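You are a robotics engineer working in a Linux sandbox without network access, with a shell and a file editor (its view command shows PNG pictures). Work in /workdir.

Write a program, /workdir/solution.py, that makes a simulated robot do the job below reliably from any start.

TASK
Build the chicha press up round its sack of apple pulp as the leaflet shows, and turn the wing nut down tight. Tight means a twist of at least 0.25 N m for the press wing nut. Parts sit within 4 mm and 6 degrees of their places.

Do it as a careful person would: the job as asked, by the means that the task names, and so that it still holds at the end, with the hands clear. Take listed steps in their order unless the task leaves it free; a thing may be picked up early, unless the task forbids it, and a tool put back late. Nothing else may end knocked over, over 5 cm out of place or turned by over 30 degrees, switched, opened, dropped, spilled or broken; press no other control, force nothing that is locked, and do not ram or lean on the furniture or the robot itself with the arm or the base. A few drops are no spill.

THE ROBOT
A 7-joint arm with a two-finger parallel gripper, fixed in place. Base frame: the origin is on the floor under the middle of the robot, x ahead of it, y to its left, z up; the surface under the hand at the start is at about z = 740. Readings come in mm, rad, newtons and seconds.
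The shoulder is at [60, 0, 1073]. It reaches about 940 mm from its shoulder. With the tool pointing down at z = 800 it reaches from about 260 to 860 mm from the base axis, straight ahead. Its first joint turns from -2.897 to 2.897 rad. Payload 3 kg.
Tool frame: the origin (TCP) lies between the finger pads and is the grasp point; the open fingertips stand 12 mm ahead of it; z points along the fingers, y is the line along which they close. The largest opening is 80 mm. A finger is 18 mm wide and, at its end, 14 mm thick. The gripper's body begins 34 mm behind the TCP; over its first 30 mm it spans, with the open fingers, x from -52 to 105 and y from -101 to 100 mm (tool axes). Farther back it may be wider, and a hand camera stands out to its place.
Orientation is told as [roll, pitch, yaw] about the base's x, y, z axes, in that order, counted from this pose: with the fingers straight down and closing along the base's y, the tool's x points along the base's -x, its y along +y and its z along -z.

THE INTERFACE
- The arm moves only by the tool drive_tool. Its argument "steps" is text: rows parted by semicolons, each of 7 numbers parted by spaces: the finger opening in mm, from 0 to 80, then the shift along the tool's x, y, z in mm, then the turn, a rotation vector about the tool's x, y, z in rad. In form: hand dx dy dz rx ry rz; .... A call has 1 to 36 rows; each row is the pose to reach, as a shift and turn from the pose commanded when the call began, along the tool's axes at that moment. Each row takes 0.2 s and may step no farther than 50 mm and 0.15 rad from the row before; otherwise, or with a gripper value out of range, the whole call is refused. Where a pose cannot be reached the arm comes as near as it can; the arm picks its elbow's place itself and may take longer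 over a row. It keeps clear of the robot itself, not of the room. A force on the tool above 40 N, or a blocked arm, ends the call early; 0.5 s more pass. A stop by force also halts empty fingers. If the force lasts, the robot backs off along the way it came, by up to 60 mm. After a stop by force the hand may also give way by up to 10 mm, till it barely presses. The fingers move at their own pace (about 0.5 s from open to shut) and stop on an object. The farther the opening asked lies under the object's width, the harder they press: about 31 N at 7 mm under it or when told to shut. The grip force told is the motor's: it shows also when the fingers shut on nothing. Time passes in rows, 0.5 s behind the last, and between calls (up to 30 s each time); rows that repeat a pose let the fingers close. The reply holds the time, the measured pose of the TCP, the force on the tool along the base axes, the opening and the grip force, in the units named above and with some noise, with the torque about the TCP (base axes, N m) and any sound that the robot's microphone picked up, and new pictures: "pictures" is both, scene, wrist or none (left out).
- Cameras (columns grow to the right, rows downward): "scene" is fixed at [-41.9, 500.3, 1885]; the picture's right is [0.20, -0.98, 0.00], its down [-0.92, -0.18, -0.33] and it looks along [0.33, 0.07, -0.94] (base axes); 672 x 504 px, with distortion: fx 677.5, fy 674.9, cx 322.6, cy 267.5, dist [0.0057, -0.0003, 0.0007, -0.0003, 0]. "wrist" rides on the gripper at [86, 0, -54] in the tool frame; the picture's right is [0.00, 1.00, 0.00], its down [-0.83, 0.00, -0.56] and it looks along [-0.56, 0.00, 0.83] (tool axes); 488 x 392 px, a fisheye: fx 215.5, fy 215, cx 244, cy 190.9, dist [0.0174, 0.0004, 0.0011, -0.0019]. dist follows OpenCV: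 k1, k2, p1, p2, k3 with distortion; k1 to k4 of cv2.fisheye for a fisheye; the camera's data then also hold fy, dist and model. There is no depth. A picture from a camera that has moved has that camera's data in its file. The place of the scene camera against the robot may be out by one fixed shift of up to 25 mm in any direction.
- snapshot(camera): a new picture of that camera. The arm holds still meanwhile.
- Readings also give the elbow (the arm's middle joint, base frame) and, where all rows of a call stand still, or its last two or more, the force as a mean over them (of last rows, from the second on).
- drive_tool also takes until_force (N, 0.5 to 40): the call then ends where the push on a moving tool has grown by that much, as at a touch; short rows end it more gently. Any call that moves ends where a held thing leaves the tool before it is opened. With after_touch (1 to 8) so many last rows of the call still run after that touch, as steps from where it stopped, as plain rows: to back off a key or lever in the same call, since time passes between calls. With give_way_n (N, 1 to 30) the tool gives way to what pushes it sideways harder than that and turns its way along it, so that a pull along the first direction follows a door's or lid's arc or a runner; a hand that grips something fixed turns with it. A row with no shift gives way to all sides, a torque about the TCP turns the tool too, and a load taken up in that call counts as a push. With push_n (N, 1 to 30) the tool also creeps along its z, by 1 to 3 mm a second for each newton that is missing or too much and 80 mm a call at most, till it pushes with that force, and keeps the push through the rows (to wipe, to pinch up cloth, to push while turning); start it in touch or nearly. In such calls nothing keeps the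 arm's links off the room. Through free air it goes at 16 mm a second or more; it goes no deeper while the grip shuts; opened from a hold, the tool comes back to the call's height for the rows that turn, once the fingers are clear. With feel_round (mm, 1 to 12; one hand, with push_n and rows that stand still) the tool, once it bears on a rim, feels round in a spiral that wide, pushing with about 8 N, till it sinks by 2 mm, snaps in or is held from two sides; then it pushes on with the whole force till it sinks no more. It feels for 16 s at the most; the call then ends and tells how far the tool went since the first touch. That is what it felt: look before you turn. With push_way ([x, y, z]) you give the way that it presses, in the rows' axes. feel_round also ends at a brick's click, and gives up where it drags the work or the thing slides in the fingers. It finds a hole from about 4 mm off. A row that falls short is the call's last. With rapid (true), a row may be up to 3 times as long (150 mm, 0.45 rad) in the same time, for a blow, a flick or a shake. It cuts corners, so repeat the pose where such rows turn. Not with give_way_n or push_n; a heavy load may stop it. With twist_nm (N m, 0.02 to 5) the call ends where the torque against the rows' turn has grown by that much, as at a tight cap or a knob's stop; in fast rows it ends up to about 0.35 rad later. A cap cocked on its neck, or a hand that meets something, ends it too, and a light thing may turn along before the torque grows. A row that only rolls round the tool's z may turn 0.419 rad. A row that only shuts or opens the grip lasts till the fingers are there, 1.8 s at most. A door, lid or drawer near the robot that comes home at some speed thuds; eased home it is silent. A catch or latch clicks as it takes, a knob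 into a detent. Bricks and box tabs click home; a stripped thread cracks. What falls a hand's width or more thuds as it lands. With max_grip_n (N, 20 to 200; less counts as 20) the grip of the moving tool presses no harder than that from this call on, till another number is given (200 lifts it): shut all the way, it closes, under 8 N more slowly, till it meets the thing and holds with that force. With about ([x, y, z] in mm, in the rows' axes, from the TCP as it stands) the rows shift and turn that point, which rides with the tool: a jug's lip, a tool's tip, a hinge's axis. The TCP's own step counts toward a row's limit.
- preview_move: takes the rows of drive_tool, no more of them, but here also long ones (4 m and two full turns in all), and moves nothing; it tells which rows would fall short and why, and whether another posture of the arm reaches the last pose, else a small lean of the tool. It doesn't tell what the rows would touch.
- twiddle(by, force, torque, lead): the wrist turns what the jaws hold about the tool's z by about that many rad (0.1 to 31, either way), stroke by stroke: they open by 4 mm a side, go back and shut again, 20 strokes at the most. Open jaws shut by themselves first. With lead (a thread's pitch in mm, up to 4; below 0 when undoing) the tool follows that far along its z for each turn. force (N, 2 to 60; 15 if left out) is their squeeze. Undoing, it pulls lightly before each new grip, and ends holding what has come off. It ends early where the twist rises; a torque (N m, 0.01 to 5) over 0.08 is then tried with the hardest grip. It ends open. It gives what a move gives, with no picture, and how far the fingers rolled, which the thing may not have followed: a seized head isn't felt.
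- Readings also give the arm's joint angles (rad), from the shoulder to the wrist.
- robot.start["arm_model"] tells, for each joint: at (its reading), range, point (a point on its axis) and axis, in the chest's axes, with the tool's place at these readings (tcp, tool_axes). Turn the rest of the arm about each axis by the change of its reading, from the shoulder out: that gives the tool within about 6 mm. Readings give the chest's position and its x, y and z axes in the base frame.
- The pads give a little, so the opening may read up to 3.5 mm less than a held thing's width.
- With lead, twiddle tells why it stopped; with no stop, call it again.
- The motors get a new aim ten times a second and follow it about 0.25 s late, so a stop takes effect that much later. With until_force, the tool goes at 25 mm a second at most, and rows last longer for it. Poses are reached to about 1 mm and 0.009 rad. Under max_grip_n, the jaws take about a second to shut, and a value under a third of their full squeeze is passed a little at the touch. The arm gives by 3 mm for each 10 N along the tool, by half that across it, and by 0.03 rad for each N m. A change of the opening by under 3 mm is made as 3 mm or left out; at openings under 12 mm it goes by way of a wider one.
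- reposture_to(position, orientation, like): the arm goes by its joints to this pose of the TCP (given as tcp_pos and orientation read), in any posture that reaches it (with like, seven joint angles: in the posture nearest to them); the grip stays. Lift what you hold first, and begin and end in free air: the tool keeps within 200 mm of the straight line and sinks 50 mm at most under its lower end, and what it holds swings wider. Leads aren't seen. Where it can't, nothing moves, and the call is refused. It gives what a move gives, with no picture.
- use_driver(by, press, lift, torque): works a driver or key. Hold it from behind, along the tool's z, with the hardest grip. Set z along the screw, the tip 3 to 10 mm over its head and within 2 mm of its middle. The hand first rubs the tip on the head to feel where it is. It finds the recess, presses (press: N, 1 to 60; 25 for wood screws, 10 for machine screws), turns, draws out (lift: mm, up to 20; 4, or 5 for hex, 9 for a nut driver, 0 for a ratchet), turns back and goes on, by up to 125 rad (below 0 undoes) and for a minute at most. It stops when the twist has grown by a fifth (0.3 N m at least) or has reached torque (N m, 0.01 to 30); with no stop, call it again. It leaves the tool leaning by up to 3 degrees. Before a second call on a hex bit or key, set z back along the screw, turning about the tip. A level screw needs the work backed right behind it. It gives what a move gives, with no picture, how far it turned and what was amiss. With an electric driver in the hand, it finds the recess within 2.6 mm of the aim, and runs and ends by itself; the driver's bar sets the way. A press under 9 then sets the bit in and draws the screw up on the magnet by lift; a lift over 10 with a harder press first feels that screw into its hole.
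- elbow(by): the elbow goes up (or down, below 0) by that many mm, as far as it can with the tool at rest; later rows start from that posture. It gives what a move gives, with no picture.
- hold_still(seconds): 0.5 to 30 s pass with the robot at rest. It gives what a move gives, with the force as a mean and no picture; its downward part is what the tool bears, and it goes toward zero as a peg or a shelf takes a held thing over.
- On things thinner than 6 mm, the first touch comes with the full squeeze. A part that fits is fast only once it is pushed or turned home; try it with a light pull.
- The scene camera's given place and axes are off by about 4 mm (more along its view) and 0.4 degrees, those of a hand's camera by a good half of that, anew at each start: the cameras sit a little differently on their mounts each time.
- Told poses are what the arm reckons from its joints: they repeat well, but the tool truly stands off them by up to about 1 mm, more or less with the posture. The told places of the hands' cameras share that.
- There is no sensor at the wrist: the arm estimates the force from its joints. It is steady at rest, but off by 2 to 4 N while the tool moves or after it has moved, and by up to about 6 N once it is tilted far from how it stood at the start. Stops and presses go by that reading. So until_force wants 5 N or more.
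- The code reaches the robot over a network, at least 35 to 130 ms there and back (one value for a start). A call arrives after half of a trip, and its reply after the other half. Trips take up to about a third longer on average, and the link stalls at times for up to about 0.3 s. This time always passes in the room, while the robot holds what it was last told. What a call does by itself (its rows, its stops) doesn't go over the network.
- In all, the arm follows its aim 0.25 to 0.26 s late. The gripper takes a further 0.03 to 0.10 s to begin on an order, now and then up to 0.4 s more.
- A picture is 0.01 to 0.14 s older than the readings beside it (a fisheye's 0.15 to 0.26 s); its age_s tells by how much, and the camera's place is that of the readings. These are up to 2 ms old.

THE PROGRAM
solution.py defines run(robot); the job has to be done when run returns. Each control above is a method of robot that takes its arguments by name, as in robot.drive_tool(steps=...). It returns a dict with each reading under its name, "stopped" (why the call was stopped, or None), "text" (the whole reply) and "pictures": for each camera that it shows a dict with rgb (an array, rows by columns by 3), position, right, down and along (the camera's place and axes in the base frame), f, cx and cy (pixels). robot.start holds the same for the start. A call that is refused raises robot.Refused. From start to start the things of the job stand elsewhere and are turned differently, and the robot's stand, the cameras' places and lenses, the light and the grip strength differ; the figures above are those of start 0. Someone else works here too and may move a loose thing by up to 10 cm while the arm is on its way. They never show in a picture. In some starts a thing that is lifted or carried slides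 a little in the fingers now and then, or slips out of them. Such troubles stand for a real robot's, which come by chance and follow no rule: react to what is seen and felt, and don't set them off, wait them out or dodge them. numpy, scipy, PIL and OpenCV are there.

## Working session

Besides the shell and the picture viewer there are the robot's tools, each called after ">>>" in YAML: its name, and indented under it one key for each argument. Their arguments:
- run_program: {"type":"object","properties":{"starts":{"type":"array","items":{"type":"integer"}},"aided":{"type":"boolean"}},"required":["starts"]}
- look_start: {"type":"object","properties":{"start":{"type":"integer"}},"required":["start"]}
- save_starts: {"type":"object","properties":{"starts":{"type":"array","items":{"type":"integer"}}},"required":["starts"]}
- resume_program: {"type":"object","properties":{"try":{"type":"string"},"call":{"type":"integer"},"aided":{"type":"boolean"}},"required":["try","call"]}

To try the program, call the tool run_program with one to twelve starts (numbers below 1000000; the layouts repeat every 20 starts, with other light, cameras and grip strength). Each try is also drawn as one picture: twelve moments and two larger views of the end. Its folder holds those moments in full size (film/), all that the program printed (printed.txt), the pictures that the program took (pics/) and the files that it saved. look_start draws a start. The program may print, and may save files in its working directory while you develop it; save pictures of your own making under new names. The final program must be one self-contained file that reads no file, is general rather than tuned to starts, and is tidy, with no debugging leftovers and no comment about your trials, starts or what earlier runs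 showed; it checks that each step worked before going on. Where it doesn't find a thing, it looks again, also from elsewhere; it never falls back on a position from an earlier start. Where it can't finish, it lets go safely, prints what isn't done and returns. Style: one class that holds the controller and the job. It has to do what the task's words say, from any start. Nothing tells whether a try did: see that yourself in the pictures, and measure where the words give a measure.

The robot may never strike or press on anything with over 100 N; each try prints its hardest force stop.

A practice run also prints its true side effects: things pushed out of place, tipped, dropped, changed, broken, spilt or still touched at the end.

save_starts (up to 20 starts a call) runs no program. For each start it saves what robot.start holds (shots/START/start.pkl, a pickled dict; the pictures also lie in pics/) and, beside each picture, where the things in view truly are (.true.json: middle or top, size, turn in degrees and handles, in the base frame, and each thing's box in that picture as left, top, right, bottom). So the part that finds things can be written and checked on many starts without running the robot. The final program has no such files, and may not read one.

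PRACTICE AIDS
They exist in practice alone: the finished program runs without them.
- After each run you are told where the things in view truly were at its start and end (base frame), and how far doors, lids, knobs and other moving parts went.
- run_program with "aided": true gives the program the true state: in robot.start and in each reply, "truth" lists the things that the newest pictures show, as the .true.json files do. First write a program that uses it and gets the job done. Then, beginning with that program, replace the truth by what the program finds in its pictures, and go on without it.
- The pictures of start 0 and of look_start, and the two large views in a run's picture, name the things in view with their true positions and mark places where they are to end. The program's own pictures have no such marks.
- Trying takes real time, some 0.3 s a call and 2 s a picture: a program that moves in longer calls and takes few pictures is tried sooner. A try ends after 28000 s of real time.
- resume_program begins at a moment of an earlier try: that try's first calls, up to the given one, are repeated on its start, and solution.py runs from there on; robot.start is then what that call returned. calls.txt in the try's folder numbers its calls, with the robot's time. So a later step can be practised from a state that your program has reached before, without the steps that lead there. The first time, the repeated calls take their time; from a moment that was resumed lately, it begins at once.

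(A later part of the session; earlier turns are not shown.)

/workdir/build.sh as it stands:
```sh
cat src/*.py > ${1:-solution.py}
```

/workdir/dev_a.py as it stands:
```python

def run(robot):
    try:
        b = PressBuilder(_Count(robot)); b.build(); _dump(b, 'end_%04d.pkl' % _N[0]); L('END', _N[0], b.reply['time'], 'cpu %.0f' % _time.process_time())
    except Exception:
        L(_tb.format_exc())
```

```bash
cd /workdir && cat dev_log.py dev_truth.py dev_drop.py dev_d1.py
```

```text
import pickle as _pk, time as _time, traceback as _tb, os as _os
np.set_printoptions(precision=1, suppress=True, linewidth=200)
_LOG = open('log.txt', 'w')
_N = [0]
def L(*a): print(*a, file=_LOG, flush=True)
def _deg(R): return np.degrees(turn_vector(R))
def _wrap(name, before=None, after=None):
    f = getattr(PressBuilder, name)
    def g(self, *a, **k):
        st = before(self, *a, **k) if before else None
        try: r = f(self, *a, **k)
        except Trouble as e:
            L('  !!', name, e, '| call', _N[0]); raise
        if after: after(self, st, r, *a, **k)
        return r
    setattr(PressBuilder, name, g)
class _Count:
    def __init__(s, r): s.r = r; s.start = r.start; s.Refused = r.Refused; s.truth = {}
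    def __getattr__(s, n):
        def f(**k):
            _N[0] += 1
            x = getattr(s.r, n)(**k)
            if x.get('truth') is not None: s.truth = x['truth']
            t = x.get('text', '')
            snd = [l for l in t.split('\n') if 'sound' in l.lower() or 'heard' in l.lower()]
            if x.get('stopped') or snd: L('     call', _N[0], n, str(x.get('stopped'))[:70], snd, 'F', x.get('contact_force'))
            return x
        return f
def _true(self, part):
    T = getattr(self.robot, 'truth', None)
    if not T: return ''
    T = T.get('things', []) if isinstance(T, dict) else T
    m = self.middle(part); c = [t for t in T if np.linalg.norm(np.array(t['centre']) - m) < 25]
    return ' true ' + str([(t['name'][-5:], np.array(t['centre']) - m, t['yaw'], t['tilt']) for t in c])
def _dump(self, name):
    _pk.dump(dict(things=[(t.kind, t.pose, bool(t.place), t.score) for t in self.things], mount=self.mount, white=self.white, lens=self.lens,
                  shoulder=self.shoulder, roll_range=self.roll_range, seen=self.seen_on_table, call=_N[0], v=2), open(name, 'wb'))
def _stock(self): return ' '.join('%s:%d' % (k, self.missing(k)) for k in STOCK if self.missing(k)) + ' | low ' + str([(t.kind, round(float(t.score), 2), self.middle(t).round()) for t in self.loose_parts() if t.score < .6 or not self.lies_flat(t)])
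_wrap('calibrate', None, lambda s, st, r, v: L('press', s.press.pose[1], round(np.degrees(heading(s.press.pose[0][:, 0])), 1), 'mount', s.mount[:3], 'call', _N[0]))
_wrap('take_stock', None, lambda s, st, r, *a, **k: L('scanned, missing', _stock(s), 'call', _N[0], 'cpu %.0f' % _time.process_time()))
_wrap('inspect', lambda s, p, *a, **k: L(' inspect', p, 'before: missing', _stock(s)), lambda s, st, r, *a, **k: L('   -> missing', _stock(s), 'call', _N[0]))
_wrap('look', None, lambda s, st, r: setattr(s, '_view', r))
def _tilt(p): return round(np.degrees(np.arccos(min(1, -p[0][2, 2]))))
_wrap('pick', lambda s, p: (_dump(s, 'state_%04d.pkl' % _N[0]), L('PICK', p.part.kind, s.middle(p.part), 'tip %d' % np.degrees(np.arccos(p.end.part[0][2, 2].clip(-1, 1))) if p.place.tilted else '' if p.place in s.places else 'park', 'cost %.1f w%d open %d tilt %d/%d drop %.0f' % (p.cost, p.grasp.width, p.start.opening, _tilt(p.start.tool), _tilt(p.end.tool), p.end.drop), 'call', _N[0], 't', s.reply['time'], 'cpu %.0f' % _time.process_time())),
      lambda s, st, r, p: L('   held at', s.opening, 'joints', s.joints))
_wrap('track', lambda s, p, v: p.pose, lambda s, st, r, p, v: L('   track', p.pose[1] - st[1], _deg(p.pose[0] @ st[0].T), 'rate %.2f' % s.rating(p, v[-1:]), _true(s, p)))
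_wrap('check_hold', lambda s: s.held.pose, lambda s, st, r: L('   hold', compose(s.held.pose, inverse(st))[1], _deg(s.held.pose[0] @ st[0].T), 'rate %.2f' % s.rating(s.held.part, [s._view]), 'call', _N[0], _true(s, s.held.part)))
_wrap('set_opening', lambda s, w: L('   open', w, 'at', s.tool[1], 'F', s.reply['contact_force'], 'call', _N[0]) if w else None)
_wrap('put', lambda s, p: s.held.part, lambda s, st, r, p: L('   put', r, 'call', _N[0], _true(s, st)))
_wrap('check_seats', lambda s, p: _N[0], lambda s, st, r, p: L('   seated, calls', _N[0] - st, _true(s, p)))
_wrap('shove', lambda s, p: (_dump(s, 'state_%04d.pkl' % _N[0]), L('SHOVE', p.part.kind, s.middle(p.part), p.shift, 'tilt', _tilt(p.start), 'cost %.1f' % p.cost, 'call', _N[0], 'cpu %.0f' % _time.process_time())))
_wrap('recover', lambda s, p: L('RECOVER held', bool(s.held), s.opening, 'at', s.tool[1], 'call', _N[0]))
_wrap('set_aside', lambda s, p: L('  set aside', 'call', _N[0]))
_wrap('travel', None, lambda s, st, r, g, *a: L('   (posture)', s.joints - s.posture(*s.tool).joints, _N[0]) if abs(s.joints - s.posture(*s.tool).joints).max() > 0.6 else None)
_wrap('rest_arm', lambda s: _N[0], lambda s, st, r: L('   rested', s.joints, _N[0] - st) if _N[0] > st else None)
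_seems = PressBuilder.seems_seated
def _seat(self, part, views, tol):
    pose, mid = part.pose, self.middle(part); fit = self.fit; out = []
    def spy(t, v, *a, **k):
        fit(t, v, *a, **k); out[:] = self.middle(t) - mid, _deg(t.pose[0] @ pose[0].T), 'edges %.2f' % self.match(t, v).edges
    self.fit = spy
    try: r = _seems(self, part, views, tol)
    finally: del self.fit
    if not r or len(views) > 1 or part is getattr(self, '_last', None): L('   seat fit', part.kind, r, *out, _true(self, part) if len(views) > 1 else '')
    return r
PressBuilder.seems_seated = _seat
_wrap('check_seats', lambda s, p: setattr(s, '_last', p))
def _show(s, tag): L('  nut', tag, 'call', _N[0], 't', s.reply['time'], 'z %.1f' % (s.tool[1][2] - TABLE), 'yaw %.3f' % heading(-s.tool[0][:, 0]), 'q7 %.2f' % s.joints[6], 'F', s.reply['contact_force'], 'T', s.reply['wrist_torque'], 'w', s.opening)
_wrap('spin_round', None, lambda s, st, r, a, *b, **k: _show(s, 'spin %.2f %s' % (a, r)))
_wrap('find_wings', lambda s, n: n.pose, lambda s, st, r, n: L('  wings off %.2f z %.1f -> %.1f yaw %.3f' % (r, st[1][2] - TABLE, n.pose[1][2] - TABLE, heading(n.pose[0][:, 0]))))
_wrap('tighten', lambda s, n: _dump(s, 'state_%04d.pkl' % _N[0]), lambda s, st, r, n: L('TIGHT', _N[0], s.reply['time']))
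_wrap('push_wings', lambda s, n: _dump(s, 'state_%04d.pkl' % _N[0]))
def _resume(robot, path):
    d = _pk.load(open(path, 'rb'))
    b = object.__new__(PressBuilder); b.robot = robot; b.shapes, b.grasps = shapes(), grasps(); b.held = None; b.random = np.random.default_rng(0)
    b.mount, b.white, b.lens, b.shoulder, b.roll_range, b.seen_on_table = d['mount'], d['white'], d['lens'], d['shoulder'], d['roll_range'], d['seen']
    b.things = []
    for k, p, pl, sc in d['things']:
        if k == 'washer' and not d.get('v'): p = p[0], p[1] + 6 * p[0][:, 2]
        t = b.thing(k, p); t.place, t.score, t.doubtful = pl, sc, False; b.things.append(t)
        if k == 'press': b.press = t
    b.places = b.lay_out(); b.mishaps = []
    for t in b.things:
        t.place = min((q for q in b.places if q.kind == t.kind), key=lambda q: b.misfit(t, q)) if t.place else None
    _N[0] = d['call']
    b.asked = 80.0; b.note(robot.hold_still(seconds=0.5)); b.asked = min(b.opening, 80.0)
    return b
_wrap('way_out', None, lambda s, st, r, p: L('   way out', r) if r.any() else None)
_fit0 = PressBuilder.fit
def _centre(self, hoop, f=PressBuilder.centre_hoop):
    seat = hoop.pose[1]
    def spy(t, v, *a, **k):
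        _fit0(self, t, v, *a, **k); L('   hoop off', t.pose[1] - seat, 'call', _N[0], _true(self, t))
    self.fit = spy
    try: f(self, hoop)
    finally: del self.fit
PressBuilder.centre_hoop = _centre
_wrap('survey_press', lambda s: L(' survey press', _N[0]), lambda s, st, r: (_dump(s, 'exam_%04d.pkl' % _N[0]), L('   -> press: open', len(s.open_places()), 'missing', _stock(s), 'call', _N[0])))
_wrap('examine', None, lambda s, st, r, Q, v: L('   examine', [(q.kind, s.places.index(q), q not in s.open_places()) for q in Q], _N[0]))

_rng = np.random.default_rng()
_TRUTH = {}
_wrap('look', None, lambda s, st, r: (_TRUTH.__setitem__(_N[0], (s.robot.truth, s.opening)), _N[0] % 5 or _pk.dump(_TRUTH, open('truth.pkl', 'wb'))))
_NAMES = dict(stave='stave', block='block', plate='plate', hoop='hoop', washer='washer', nut='nut')
def _strangers(b, kind):
    out = []
    for call in sorted(_TRUTH)[-4:]:
        T = _TRUTH[call][0]; T = T.get('things', []) if isinstance(T, dict) else T
        for t in T:
            c = np.array(t['centre'], float)
            if t['name'].endswith(kind) and not any(np.linalg.norm(b.middle(x) - c) < 12 for x in b.things if x.kind == kind) and not any(np.linalg.norm(o[0] - c) < 5 for o in out):
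                out.append((c, 'press frame', (c - b.press.pose[1]) @ b.press.pose[0], t['yaw'], t['tilt']))
    return out
_wrap('inspect', None, lambda s, st, r, *a, **k: [L('   UNKNOWN', k, x) for k in _NAMES for x in _strangers(s, k)])

_wrap('recover', lambda s, p: _dump(s, 'rec_%04d.pkl' % _N[0]))
_wrap('withdraw', lambda s: _pk.dump(_TRUTH, open('truth.pkl', 'wb')))
_wrap('survey_press', None, lambda s, st, r: [L('   UNKNOWN', k, x) for k in _NAMES for x in _strangers(s, k)])
_insert = PressBuilder.insert
ARM = dict(n=0)
def _slip(b, place, end):
    if place not in b.places or ARM['n'] <= 0: return _insert(b, place, end)
    ARM['n'] -= 1
    path = b.route(b.tool_for(place, end, *place.way[0]))
    n = _rng.integers(1, len(path)) if _rng.random() < ARM.get('open', .55) else len(path) - _rng.integers(1, 6)
    n = max(n, 1); b.drive(path[:n])
    cloud = b.cloud(); a = _rng.uniform(0, 6.3); tilt = _rng.uniform(0, 0.45) * np.r_[np.cos(a), np.sin(a), 0]
    for f in (1, .5, .2, 0):
        pose = turn(f * tilt) @ b.tool[0], b.tool[1]
        if b.free_gap(pose, cloud) > 8 and np.isfinite(b.posture(*pose).strain): break
    b.drive([pose])
    m = b.middle(b.held.part)
    L('DROP', place.kind, 'at', (m - b.press.pose[1]) @ b.press.pose[0], 'row %d/%d tilt %.2f' % (n, len(path), f * np.linalg.norm(tilt)), 'call', _N[0])
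    b.asked = min(b.held.width + 5, 80); b.drive([(b.tool[0], path[min(n, len(path) - 1)][1])]); b.set_opening(0)
    b.forget(b.held.part); _dump(b, 'drop_%04d.pkl' % _N[0])
    raise Trouble('dev drop')
PressBuilder.insert = _slip
def _ticket():
    k = 0
    while True:
        try: _os.mkdir('/tmp/ticket%d' % k); return k
        except FileExistsError: k += 1
def _work(b, place, tries, until):
    """the job's loop for one place; until() ends it"""
    upset = False; place.tries = 0
    while place.tries < tries and (upset or not until()) and b.reply['time'] < ARM['end']:
        place.limit = AWKWARD + (0 if place.kind == 'nut' else 2 * place.tries); place.tries += 1
        try:
            (b.recover if upset else b.attempt)(place); upset = False
        except (Trouble, b.robot.Refused) as e:
            L('  trouble:', e); upset = True
    L('RESULT', place.kind, 'OK' if until() else 'FAILED', 'tries', place.tries, 'call', _N[0], 't', b.reply['time'])
    return until()

def run(robot):
    try:
        k = _ticket(); ARM['end'] = 1350
        b = PressBuilder(_Count(robot)); V_ = b.locate_press() + b.tour(.5); b.calibrate(V_); b.take_stock(V_); b.places = b.lay_out()
        if k % 2 == 0:
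            L('SCENARIO staves')
            lost = 0
            for place in b.places[:10]:
                if b.reply['time'] > ARM['end'] or not b.loose_parts('stave'): break
                ARM['n'] = 1
                _work(b, place, 8, lambda: place not in b.open_places())
                if b.missing('stave'): L('LOST', b.missing('stave')); STOCK['stave'] -= b.missing('stave')
        else:
            L('SCENARIO flips')
            order = ['plate', 'hoop', 'nut', 'plate', 'washer', 'block', 'nut', 'plate', 'hoop'] if k == 1 else ['nut', 'plate', 'hoop', 'plate', 'block', 'hoop', 'washer', 'nut', 'plate']
            for kind in order:
                if b.reply['time'] > ARM['end']: break
                place = next(p for p in b.places if p.kind == kind); parts = b.loose_parts(kind)
                for x in parts[1:]: x.kind = 'rack'; STOCK[kind] -= 1
                plan = next((p for x in parts[:1] for p in b.plans(x, b.tippings(x, (120, 90, 70)))), None)
                if plan is None: L('no flip plan', kind); continue
                try:
                    b.rest_arm(); b.pick(plan); end = b.stance_with_held(plan.place) or plan.end
                    b.travel(b.tool_for(plan.place, end, 0, _rng.uniform(25, 70)))
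                    L('DROP', kind, 'flip at', b.middle(plan.part), 'call', _N[0])
                    b.set_opening(min(80, b.held.width + 30)); b.set_opening(0); b.forget(plan.part); _dump(b, 'drop_%04d.pkl' % _N[0]); b.recover(place)
                except Trouble as e:
                    L('  trouble:', e)
                    with contextlib.suppress(Trouble): b.recover(place)
                _work(b, place, 7, lambda: any(b.stands(x) and any(b.plans(x, [place])) for x in b.loose_parts(kind)))
                if b.missing(kind): L('LOST', kind); STOCK[kind] -= b.missing(kind)
        b.withdraw(); L('END', _N[0], b.reply['time'], 'cpu %.0f' % _time.process_time())
    except Exception:
        L(_tb.format_exc())
```

```bash
cd /workdir && cp -r src src_bak4 && bash build.sh && cat dev_log.py dev_truth.py dev_a.py >> solution.py && python -c "import ast;ast.parse(open('solution.py').read())"
```

```text
(no output)
```

>>> run_program:
  starts: [52,55,58,59]
  aided: true

```text
start 52: the program ran to its end; ended at 1474 s after 528 calls; force stops 0; side effects: none; picture: runs/025_start52/film.png
truly, at the start (base frame, mm): oak stave middle [85.0, 628.0, 797.0], turned 130.0 degrees; oak stave middle [175.0, 330.0, 797.0], turned 45.0 degrees; oak stave middle [238.0, 350.0, 797.0], turned 59.0 degrees; oak stave middle [64.0, 448.0, 797.0], turned 55.0 degrees; oak stave middle [392.0, 568.0, 797.0], turned 174.0 degrees; oak stave middle [199.0, 423.0, 797.0], turned 88.0 degrees; oak stave middle [254.0, 769.0, 797.0], turned -144.0 degrees; oak stave middle [339.0, 552.0, 797.0], turned 138.0 degrees; oak stave middle [233.0, 454.0, 797.0], turned 105.0 degrees; oak stave middle [23.0, 525.0, 797.0], turned 79.0 degrees; iron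 hoop middle [722.0, 220.0, 749.0], turned 42.0 degrees; half plate middle [396.0, 254.0, 755.0], turned 163.0 degrees; press block middle [566.0, 450.0, 762.0], turned -139.0 degrees; half plate middle [603.0, 30.0, 755.0], turned -28.0 degrees; press block middle [485.0, 346.0, 762.0], turned -48.0 degrees; thrust washer middle [453.0, 134.0, 746.0], turned 76.0 degrees
truly, at the end (base frame, mm): oak stave middle [386.0, 362.0, 847.0], turned -9.0 degrees; oak stave middle [334.0, 414.0, 847.0], turned -81.0 degrees; oak stave middle [441.0, 469.0, 847.0], turned 135.0 degrees; oak stave middle [351.0, 379.0, 848.0], turned -45.0 degrees; oak stave middle [367.0, 481.0, 847.0], turned -153.0 degrees; oak stave middle [459.0, 434.0, 847.0], turned 99.0 degrees; oak stave middle [425.0, 368.0, 847.0], turned -153.0 degrees; oak stave middle [406.0, 487.0, 847.0], turned 171.0 degrees; oak stave middle [453.0, 396.0, 847.0], turned -117.0 degrees; iron hoop middle [396.0, 423.0, 899.0], turned 105.0 degrees; half plate middle [376.0, 405.0, 880.0], turned 135.0 degrees; press block middle [381.0, 439.0, 911.0], turned -45.0 degrees; half plate middle [416.0, 445.0, 881.0], turned -45.0 degrees; press block middle [485.0, 346.0, 762.0], turned -48.0 degrees; thrust washer middle [453.0, 134.0, 746.0], turned 76.0 degrees; press wing nut middle [576.0, 184.0, 754.0], turned 105.0 degrees
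Trying again: the stave did not get through (stopped in row 4: the held thing left the tool; the commanded pose is now the measured one).
Trying again: the stave did not get through (stopped in row 5: the held thing left the tool; the commanded pose is now the measured one).
Trying again: the hoop is not where it was.
Trying again: the block can be neither taken nor pushed free.
Trying again: the block can be neither taken nor pushed free.
Trying again: the block can be neither taken nor pushed free.
Trying again: the block can be neither taken nor pushed free.
Trying again: the block can be neither taken nor pushed free.
Trying again: the block can be neither taken nor pushed free.
Trying again: the block can be neither taken nor pushed free.
Trying again: the block can be neither taken nor pushed free.
Trying again: the block can be neither taken nor pushed free.
Trying again: the block can be neither taken nor pushed free.
Trying again: the block can be neither taken nor pushed free.
Trying again: the block can be neither taken nor pushed free.
Giving up: a block could not be put in its place.
Not done: the wing nut is not tight. Parts not in place: block, washer, nut.

start 55: the program ran to its end; ended at 1401 s after 677 calls; force stops 2, the hardest at 40 N; side effects: none; picture: runs/025_start55/film.png
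truly, at the start (base frame, mm): oak stave middle [286.0, 677.0, 797.0], turned 104.0 degrees; oak stave middle [506.0, 559.0, 797.0], turned 174.0 degrees; oak stave middle [647.0, 257.0, 797.0], turned 62.0 degrees; oak stave middle [612.0, 680.0, 797.0], turned 96.0 degrees; oak stave middle [619.0, 526.0, 797.0], turned 24.0 degrees; oak stave middle [375.0, 401.0, 797.0], turned 110.0 degrees; oak stave middle [281.0, 329.0, 797.0], turned -59.0 degrees; oak stave middle [352.0, 705.0, 797.0], turned -180.0 degrees; oak stave middle [282.0, 608.0, 797.0], turned -173.0 degrees; oak stave middle [599.0, 633.0, 797.0], turned 58.0 degrees; iron hoop middle [605.0, -84.0, 749.0], turned 43.0 degrees; half plate middle [364.0, 162.0, 755.0], turned 118.0 degrees; press block middle [592.0, 245.0, 762.0], turned 177.0 degrees; half plate middle [292.0, -32.0, 755.0], turned -79.0 degrees; press block middle [520.0, 144.0, 762.0], turned -112.0 degrees; thrust washer middle [727.0, 222.0, 746.0], turned -127.0 degrees
truly, at the end (base frame, mm): oak stave middle [460.0, 259.0, 847.0], turned -18.0 degrees; oak stave middle [531.0, 358.0, 847.0], turned -54.0 degrees; oak stave middle [500.0, 380.0, 847.0], turned 162.0 degrees; oak stave middle [416.0, 320.0, 847.0], turned -90.0 degrees; oak stave middle [544.0, 320.0, 847.0], turned 91.0 degrees; oak stave middle [461.0, 380.0, 847.0], turned 18.0 degrees; oak stave middle [429.0, 283.0, 847.0], turned 126.0 degrees; oak stave middle [429.0, 358.0, 847.0], turned 54.0 degrees; iron hoop middle [479.0, 320.0, 898.0], turned -15.0 degrees; half plate middle [508.0, 321.0, 880.0], turned -90.0 degrees; press block middle [480.0, 342.0, 911.0], turned 91.0 degrees; half plate middle [452.0, 320.0, 880.0], turned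 90.0 degrees; press block middle [480.0, 300.0, 911.0], turned -90.0 degrees; thrust washer middle [480.0, 320.0, 940.0], turned 120.0 degrees; press wing nut middle [480.0, 320.0, 960.0], turned 72.0 degrees; stave rack middle [450.0, 520.0, 753.0], turned -90.0 degrees
Trying again: the arm did not get to its goal (stopped in row 5: the held thing left the tool; the commanded pose is now the measured one).
Trying again: the stave did not get through (stopped in row 4: the held thing left the tool; the commanded pose is now the measured one).
Trying again: the arm did not get to its goal (stopped in row 8: the held thing left the tool; the commanded pose is now the measured one).
The press is built and its wing nut is tight.

start 58: the program ran to its end; ended at 1680 s after 678 calls; force stops 0; side effects: none; picture: runs/025_start58/film.png
truly, at the start (base frame, mm): oak stave middle [322.0, 330.0, 797.0], turned 162.0 degrees; oak stave middle [638.0, 668.0, 797.0], turned -98.0 degrees; oak stave middle [581.0, 666.0, 797.0], turned 34.0 degrees; oak stave middle [340.0, 583.0, 797.0], turned 51.0 degrees; oak stave middle [347.0, 528.0, 797.0], turned 144.0 degrees; oak stave middle [399.0, 267.0, 797.0], turned -74.0 degrees; oak stave middle [313.0, 441.0, 797.0], turned 84.0 degrees; oak stave middle [341.0, 683.0, 797.0], turned -116.0 degrees; oak stave middle [415.0, 430.0, 797.0], turned -145.0 degrees; oak stave middle [669.0, 480.0, 797.0], turned -120.0 degrees; iron hoop middle [579.0, 6.0, 749.0], turned -95.0 degrees; half plate middle [378.0, 134.0, 755.0], turned -45.0 degrees; press block middle [713.0, 54.0, 762.0], turned -25.0 degrees; half plate middle [347.0, -66.0, 755.0], turned -51.0 degrees; press block middle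 [742.0, 296.0, 762.0], turned -110.0 degrees; thrust washer middle [586.0, 146.0, 746.0], turned -115.0 degrees
truly, at the end (base frame, mm): oak stave middle [580.0, 356.0, 848.0], turned -54.0 degrees; oak stave middle [511.0, 260.0, 848.0], turned -18.0 degrees; oak stave middle [478.0, 283.0, 847.0], turned 126.0 degrees; oak stave middle [466.0, 320.0, 848.0], turned -90.0 degrees; oak stave middle [478.0, 357.0, 848.0], turned 54.0 degrees; oak stave middle [511.0, 380.0, 847.0], turned 18.0 degrees; oak stave middle [581.0, 283.0, 848.0], turned -126.0 degrees; oak stave middle [549.0, 260.0, 848.0], turned -162.0 degrees; oak stave middle [549.0, 379.0, 848.0], turned 162.0 degrees; oak stave middle [592.0, 320.0, 848.0], turned 90.0 degrees; iron hoop middle [526.0, 319.0, 899.0], turned -80.0 degrees; half plate middle [378.0, 134.0, 755.0], turned -45.0 degrees; press block middle [713.0, 54.0, 762.0], turned -25.0 degrees; half plate middle [347.0, -66.0, 755.0], turned -51.0 degrees; press block middle [742.0, 296.0, 762.0], turned -110.0 degrees; thrust washer middle [586.0, 146.0, 746.0], turned -115.0 degrees
Trying again: a hoop does not sit in its place.
Giving up: a stave is nowhere to be found.
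Not done: the wing nut is not tight. Parts not in place: stave, stave, hoop, plate, plate, block, block, washer, nut.

start 59: the program ran to its end; ended at 1069 s after 519 calls; force stops 2, the hardest at 40 N; side effects: none; picture: runs/025_start59/film.png
truly, at the start (base frame, mm): oak stave middle [582.0, 135.0, 797.0], turned 157.0 degrees; oak stave middle [584.0, -165.0, 797.0], turned 176.0 degrees; oak stave middle [620.0, 115.0, 797.0], turned 28.0 degrees; oak stave middle [591.0, -375.0, 797.0], turned -100.0 degrees; oak stave middle [768.0, -178.0, 797.0], turned -146.0 degrees; oak stave middle [830.0, -109.0, 797.0], turned 141.0 degrees; oak stave middle [779.0, -50.0, 797.0], turned -43.0 degrees; oak stave middle [662.0, -342.0, 797.0], turned 44.0 degrees; oak stave middle [647.0, -286.0, 797.0], turned 46.0 degrees; oak stave middle [733.0, -14.0, 797.0], turned -130.0 degrees; iron hoop middle [322.0, -594.0, 749.0], turned -1.0 degrees; half plate middle [313.0, -256.0, 755.0], turned 129.0 degrees; press block middle [609.0, -488.0, 762.0], turned -133.0 degrees; half plate middle [86.0, -499.0, 755.0], turned 170.0 degrees; press block middle [352.0, -163.0, 762.0], turned 135.0 degrees; thrust washer middle [517.0, -419.0, 746.0], turned 17.0 degrees
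truly, at the end (base frame, mm): oak stave middle [505.0, -317.0, 847.0], turned -171.0 degrees; oak stave middle [432.0, -245.0, 847.0], turned 81.0 degrees; oak stave middle [450.0, -209.0, 847.0], turned -136.0 degrees; oak stave middle [540.0, -300.0, 847.0], turned 45.0 degrees; oak stave middle [558.0, -264.0, 847.0], turned 81.0 degrees; oak stave middle [485.0, -192.0, 847.0], turned -171.0 degrees; iron hoop middle [494.0, -254.0, 899.0], turned -32.0 degrees; half plate middle [475.0, -235.0, 880.0], turned 45.0 degrees; press block middle [481.0, -270.0, 911.0], turned -135.0 degrees; half plate middle [515.0, -275.0, 880.0], turned -135.0 degrees; press block middle [509.0, -239.0, 911.0], turned 45.0 degrees; thrust washer middle [496.0, -254.0, 940.0], turned -27.0 degrees; press wing nut middle [495.0, -255.0, 960.0], turned -178.0 degrees; stave rack middle [615.0, -92.0, 753.0], turned -135.0 degrees; stave rack middle [679.0, -28.0, 753.0], turned -135.0 degrees
The press is built and its wing nut is tight.
```

```bash
cd /workdir && grep -n "" runs/025_start52/log.txt | sed -n '1,12p;150,330p' | cut -c1-230
```

```text
1:press [396.  424.8 740. ] -134.9 mount [-0.8  0.9 -2.5] call 33
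2: inspect [604.1  30.2 755.5] before: missing  | low [('plate', 0.54, array([604.,  30., 755.]))]
3:   -> missing  | low [] call 42
4:scanned, missing  | low [] call 42 cpu 34
5:PICK stave [338.4 552.6 797.5]  cost 0.2 w32 open 45 tilt 8/8 drop 0 call 42 t 113.1 cpu 35
6:   (posture) [-0.6  0.1  0.6 -0.  -0.3  0.   0.2] 43
7:   track [ 0.4 -0.6  0. ] [-0.   0.   0.2] rate 0.78  true [('stave', array([ 0.3, -0. , -0.5]), 138.0, 0)]
8:   track [-0.6 -0.   0. ] [ 0.  -0.  -0.3] rate 0.73  true [('stave', array([ 0.9, -0. , -0.5]), 138.0, 0)]
9:   hold [ 0.5 -0.  -1.7] [ 0.2 -1.  -0.1] rate 0.77 call 52  true [('stave', array([ 0.1, -0.1, -1.1]), 138.0, 0)]
10:   held at 31.2 joints [ 0.6  0.6  0.6  1.8 -0.3  1.  -2.7]
11:   hold [-0.2 -0.   0.1] [-0.  -0.   0.1] rate 0.86 call 56  true [('stave', array([-0.6, -0.5, -1.3]), -117.0, 1)]
12:   hold [ 0.2  0.1 -0.3] [ 0.1  0.4 -0.1] rate 0.72 call 58  true [('stave', array([ 0.1, -0.7, -2. ]), -117.0, 1)]
150:   examine [('hoop', 10, False)] 295
151:   seat fit stave True [-0.2 -0.4 -0.1] [-0. -0. -0.] edges 0.66  true [('stave', array([ 0.2, -0.8, -0.5]), 135.0, 0)]
152:   seat fit stave True [ 0.2 -0.7  0. ] [-1.  -0.1 -0.4] edges 0.71  true [('stave', array([-0.1, -0.1, -0.5]), -9.0, 0)]
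153:   seat fit stave True [-0.2 -0.5 -0.3] [-0.6  0.2 -0. ] edges 0.68  true [('stave', array([-0.1, -0.8, -0.5]), -45.0, 0)]
154:   seat fit stave True [-0.1 -0.5 -0.3] [-0.5 -0.4  1.2] edges 0.71  true [('stave', array([ 0.1, -0.3, -0.5]), -153.0, 0)]
155:   seat fit stave True [-0.1  0.  -0.2] [ 0.1  0.2 -0.2] edges 0.74  true [('stave', array([ 0.7, -0.8, -0.5]), -81.0, 0)]
156:   seat fit stave True [-0.9  0.5 -0.4] [0.1 0.1 1. ] edges 0.62  true [('stave', array([-0.1, -0.3, -0.5]), -153.0, 0)]
157:   seat fit stave True [-0.4  0.  -0.4] [-0.1 -0.2 -0.3] edges 0.69  true [('stave', array([-0.4, -0.5, -0.5]), -117.0, 0)]
158:   seat fit stave True [-0.4  0.6 -0.2] [ 0.5 -0.1 -0. ] edges 0.69  true [('stave', array([ 0.3, -0.8, -0.5]), 99.0, 0)]
159:   seat fit stave True [-0.9 -0.3 -0.3] [0.2 0.4 0.3] edges 0.73  true [('stave', array([ 0.2, -0.5, -0.5]), 171.0, 0)]
160:   seat fit stave True [ 0.5  0.3 -0. ] [ 0.  -1.  -0.5] edges 0.68  true [('stave', array([ 0.4, -0. , -0.5]), -117.0, 0)]
161:   -> press: open 7 missing  | low [] call 295
162:   seated, calls 12  true [('stave', array([ 0.4, -0. , -0.5]), -117.0, 0)]
163:PICK hoop [723.3 220.6 749.5]  cost 6.0 w18 open 31 tilt 40/40 drop 1 call 295 t 612.7 cpu 97
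164:   track [-2.2  0.4  0. ] [-0.  -0.   2.5] rate 0.71  true [(' hoop', array([ 0.9, -1. , -0.5]), 42.0, 0)]
165:  !! track the hoop is not where it was | call 300
166:  !! pick the hoop is not where it was | call 300
167:RECOVER held False 30.8 at [770.9 267.8 784.7] call 300
168: inspect [770.9 267.8 770. ] before: missing hoop:1 | low []
169:   -> missing  | low [] call 309
170:PICK hoop [710.5 166.9 749.5]  cost 5.8 w18 open 31 tilt 40/40 drop 1 call 309 t 648.5 cpu 103
171:   track [0.8 2.  0. ] [0.  0.  1.4] rate 0.72  true [(' hoop', array([-0.3, -1.9, -0.5]), 42.0, 0)]
172:   track [ 0.2 -0.3  0. ] [0.  0.  3.1] rate 0.80  true [(' hoop', array([-0.5, -1.6, -0.5]), 42.0, 0)]
173:   hold [-2.8 -0.2 -1.4] [ 2.  -1.  -1.2] rate 0.89 call 320  true [(' hoop', array([-1. , -1.1, -0.2]), 49.0, 0)]
174:   held at 17.6 joints [ 0.7  1.  -0.3  1.3 -0.2  1.5 -0.6]
175:   hold [ 0.4 -0.1 -0.6] [-0.3  0.1 -0.3] rate 0.89 call 322  true [(' hoop', array([ 0.4, -1.3, -0.3]), 104.0, 1)]
176:   open 23 at [335.1 392.8 912.7] F [1.0, 2.4, 0.1] call 325
177:   put True call 327  true [(' hoop', array([ 0.1, -1.8,  0.5]), 105.0, 0)]
178:   seat fit hoop True [-1.  -0.4  0.9] [-0.2  0.2 -0. ] edges 0.82 
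179:   seated, calls 1  true [(' hoop', array([ 0.1, -1.8,  0.5]), 105.0, 0)]
180:   hoop off [ 0.  -1.2  0. ] call 339  true [(' hoop', array([ 0. , -0.6,  0.5]), 105.0, 0)]
181:PICK plate [397.  254.6 755.5]  cost 8.2 w18 open 31 tilt 20/20 drop 0 call 339 t 708.3 cpu 108
182:   track [-1.  -1.6  0. ] [0.  0.  0.3] rate 0.77  true [('plate', array([-0.1,  1.1, -0.5]), 163.0, 0)]
183:   track [0.1 0.1 0. ] [-0.  -0.  -0.1] rate 0.78  true [('plate', array([-0.2,  0.9, -0.5]), 163.0, 0)]
184:   hold [ 1.8 -0.1 -0.2] [-0.3  0.6  0. ] rate 0.77 call 351  true [('plate', array([ 0.3,  0.8, -1.2]), 163.0, 0)]
185:   held at 17.2 joints [0.3 0.2 0.5 2.7 1.4 0.1 1.2]
186:   (posture) [-0.9 -0.1  1.  -0.   0.2  0.  -0.1] 355
187:   hold [-0.1 -0.1 -0.2] [-0.1  0.8 -0.1] rate 0.79 call 356  true [('plate', array([ 0.7,  0.6, -1.5]), 135.0, 0)]
188:   hold [ 0.4 -0.1 -0.3] [ 0.  -0.5 -0. ] rate 0.77 call 358  true [('plate', array([ 1.2,  0.4, -1.1]), 135.0, 1)]
189:     call 359 drive_tool stopped in row 24: the force on the tool changed by as much as was ask [] F [0.3, 2.7, 1.7]
190:   open 23 at [370.4 400.  902.6] F [0.3, 2.7, 1.7] call 359
191:   put True call 361  true [('plate', array([-0.3,  0.1, -0.5]), 135.0, 0)]
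192:   seat fit plate True [-0.6 -1.2  0.9] [ 0.2 -0.5 -0.3] edges 0.60 
193:   seated, calls 1  true [('plate', array([-0.3,  0.1, -0.5]), 135.0, 0)]
194:PICK plate [603.3  31.2 755.5]  cost 4.4 w18 open 31 tilt 4/4 drop 0 call 362 t 761.0 cpu 111
195:   (posture) [-0.7  0.1  0.7 -0.  -0.5  0.1  0.4] 364
196:   track [0.7 0.8 0. ] [-0. -0. -0.] rate 0.71  true [('plate', array([-1. , -2. , -0.5]), -28.0, 0)]
197:   track [-0.1  0.2  0. ] [-0. -0. -0.] rate 0.71  true [('plate', array([-0.9, -2.2, -0.5]), -28.0, 0)]
198:     call 368 drive_tool stopped in row 7: the force on the tool changed by as much as was aske [] F [1.0, 1.8, 2.4]
199:   hold [0.9 0.  0.1] [ 0.3  1.  -0.5] rate 0.71 call 371  true [('plate', array([ 0.1, -0.9, -1.2]), -27.0, 0)]
200:   held at 17.2 joints [-0.6  0.5  0.6  2.2 -0.6  0.7 -0.6]
201:   (posture) [-0.8  0.1  0.9 -0.  -0.4  0.   0.2] 372
202:   hold [ 0.  -0.1  0.1] [-0.2  0.   0. ] rate 0.77 call 373  true [('plate', array([ 0.1, -1.1, -1.5]), -45.0, 1)]
203:   hold [ 0.1 -0.1 -0.2] [-0.1  0.1 -0.1] rate 0.79 call 375  true [('plate', array([ 0.8, -0.8, -1.6]), -45.0, 1)]
204:     call 378 drive_tool stopped in row 24: the force on the tool changed by as much as was ask [] F [-0.7, 0.9, 2.0]
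205:   open 23 at [418.3 447.8 902.6] F [-0.7, 0.9, 2.0] call 378
206:   put True call 380  true [('plate', array([ 0.3,  0.3, -0.5]), -45.0, 0)]
207:   seat fit plate True [-0.   1.   0.3] [-1.5  0.3 -0.6] edges 0.63 
208:   seated, calls 1  true [('plate', array([ 0.3,  0.3, -0.5]), -45.0, 0)]
209:   (posture) [-0.9  0.1  0.9 -0.  -0.2  0.   0.2] 382
210:   rested [0.9 0.2 0.  1.9 0.  1.1 0.1] 2
211:PICK block [566.4 451.2 762.5]  cost 0.5 w22 open 35 tilt 15/15 drop 0 call 383 t 801.3 cpu 117
212:   track [-0.2 -0.5  0. ] [ 0.  -0.   0.7] rate 0.87  true [('block', array([-0.2, -0.7, -0.5]), -139.0, 0)]
213:   track [ 0.6 -0.1  0. ] [-0.   0.  -0.4] rate 0.89  true [('block', array([-0.8, -0.6, -0.5]), -139.0, 0)]
214:   hold [ 1.   0.  -0.2] [-0.2  0.   0.2] rate 0.88 call 393  true [('block', array([-0.9, -0.1, -0.4]), -139.0, 0)]
215:   held at 21.2 joints [ 0.7  0.7 -0.1  1.6  0.5  0.9  1.2]
216:   hold [ 0.2 -0.1 -0.1] [-0.1  0.3  0.1] rate 0.76 call 395  true [('block', array([ 0.5, -1.2, -0.3]), -45.0, 0)]
217:   hold [-0.  0.  0.] [-0.   0.  -0.1] rate 0.85 call 397  true [('block', array([-0.1, -0.6, -0.8]), -45.0, 0)]
218:     call 398 drive_tool stopped in row 9: the force on the tool changed by as much as was aske [] F [-0.6, 2.6, 2.5]
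219:   open 27 at [404.3 462.7 930. ] F [-0.6, 2.6, 2.5] call 398
220:   put True call 400  true [('block', array([-0.1, -0.6, -0.5]), -45.0, 0)]
221:   seat fit block True [ 0.7  0.8 -0.4] [-1.1  1.2 -0.3] edges 0.78 
222:   seated, calls 1  true [('block', array([-0.1, -0.6, -0.5]), -45.0, 0)]
223:PICK nut [555.5 208.2 754. ] park cost 0.0 w36 open 49 tilt 0/0 drop 0 call 401 t 836.0 cpu 167
224:   track [-1.8  1.5  0. ] [0.  0.  0.4] rate 0.69  true []
225:   track [-0.3  0.1  0. ] [-0.  -0.  -0.1] rate 0.67  true []
226:   hold [ 1.  -0.  -1.4] [ 0.1 -0.5  0. ] rate 0.69 call 409  true []
227:   held at 35.6 joints [ 0.4  0.4  0.   2.3 -0.   0.4 -1.9]
228:   (posture) [ 0.6  0.1 -0.6 -0.1  0.8  0.1 -0.5] 412
229:   hold [0.3 0.  0. ] [-0.1  0.9 -0.1] rate 0.69 call 413  true []
230:     call 415 drive_tool stopped in row 8: the force on the tool changed by as much as was aske [] F [-1.4, 2.1, 0.1]
231:   open 41 at [576.1 182.7 756.6] F [-1.4, 2.1, 0.1] call 415
232:   put True call 417  true []
233:   (posture) [ 1.  0. -1.  0.  0. -0. -0.] 418
234:   rested [ 0.9  0.  -0.4  2.1  0.   1.   1.6] 2
235:RECOVER held False 40.8 at [ 556.4  227.7 1049.8] call 419
236: inspect [556.4 227.7 770. ] before: missing  | low []
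237:   -> missing  | low [] call 428
238:RECOVER held False 79.6 at [549.3 225.3 890.2] call 428
239: inspect [549.3 225.3 770. ] before: missing  | low []
240:   -> missing  | low [] call 437
241:RECOVER held False 79.6 at [553.5 218.6 889.8] call 437
242: inspect [553.5 218.6 770. ] before: missing  | low []
243:   -> missing  | low [] call 446
244:RECOVER held False 79.6 at [547.3 215.5 889.8] call 446
245: inspect [547.3 215.5 770. ] before: missing  | low []
246:   -> missing  | low [] call 455
247:RECOVER held False 79.6 at [551.7 209.1 890.2] call 455
248: inspect [551.7 209.1 770. ] before: missing  | low []
249:   -> missing  | low [] call 464
250:RECOVER held False 79.6 at [546.  206.5 889.7] call 464
251: inspect [546.  206.5 770. ] before: missing  | low []
252:   -> missing  | low [] call 473
253:RECOVER held False 79.6 at [549.2 199.2 890.2] call 473
254: inspect [549.2 199.2 770. ] before: missing  | low []
255:   -> missing  | low [] call 482
256:RECOVER held False 79.6 at [543.4 197.3 889.9] call 482
257: inspect [543.4 197.3 770. ] before: missing  | low []
258:   -> missing  | low [] call 491
259:RECOVER held False 79.6 at [545.3 190.2 889.9] call 491
260: inspect [545.3 190.2 770. ] before: missing  | low []
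261:   -> missing  | low [] call 500
262:RECOVER held False 79.6 at [538.9 188.1 889.1] call 500
263: inspect [538.9 188.1 770. ] before: missing  | low []
264:   -> missing  | low [] call 509
265:RECOVER held False 79.6 at [541.9 181.1 889.2] call 509
266: inspect [541.9 181.1 770. ] before: missing  | low []
267:   -> missing  | low [] call 518
268:RECOVER held False 79.6 at [536.1 178.9 890.5] call 518
269: inspect [536.1 178.9 770. ] before: missing  | low []
270:   -> missing  | low [] call 527
271:END 528 1473.7 cpu 724
```

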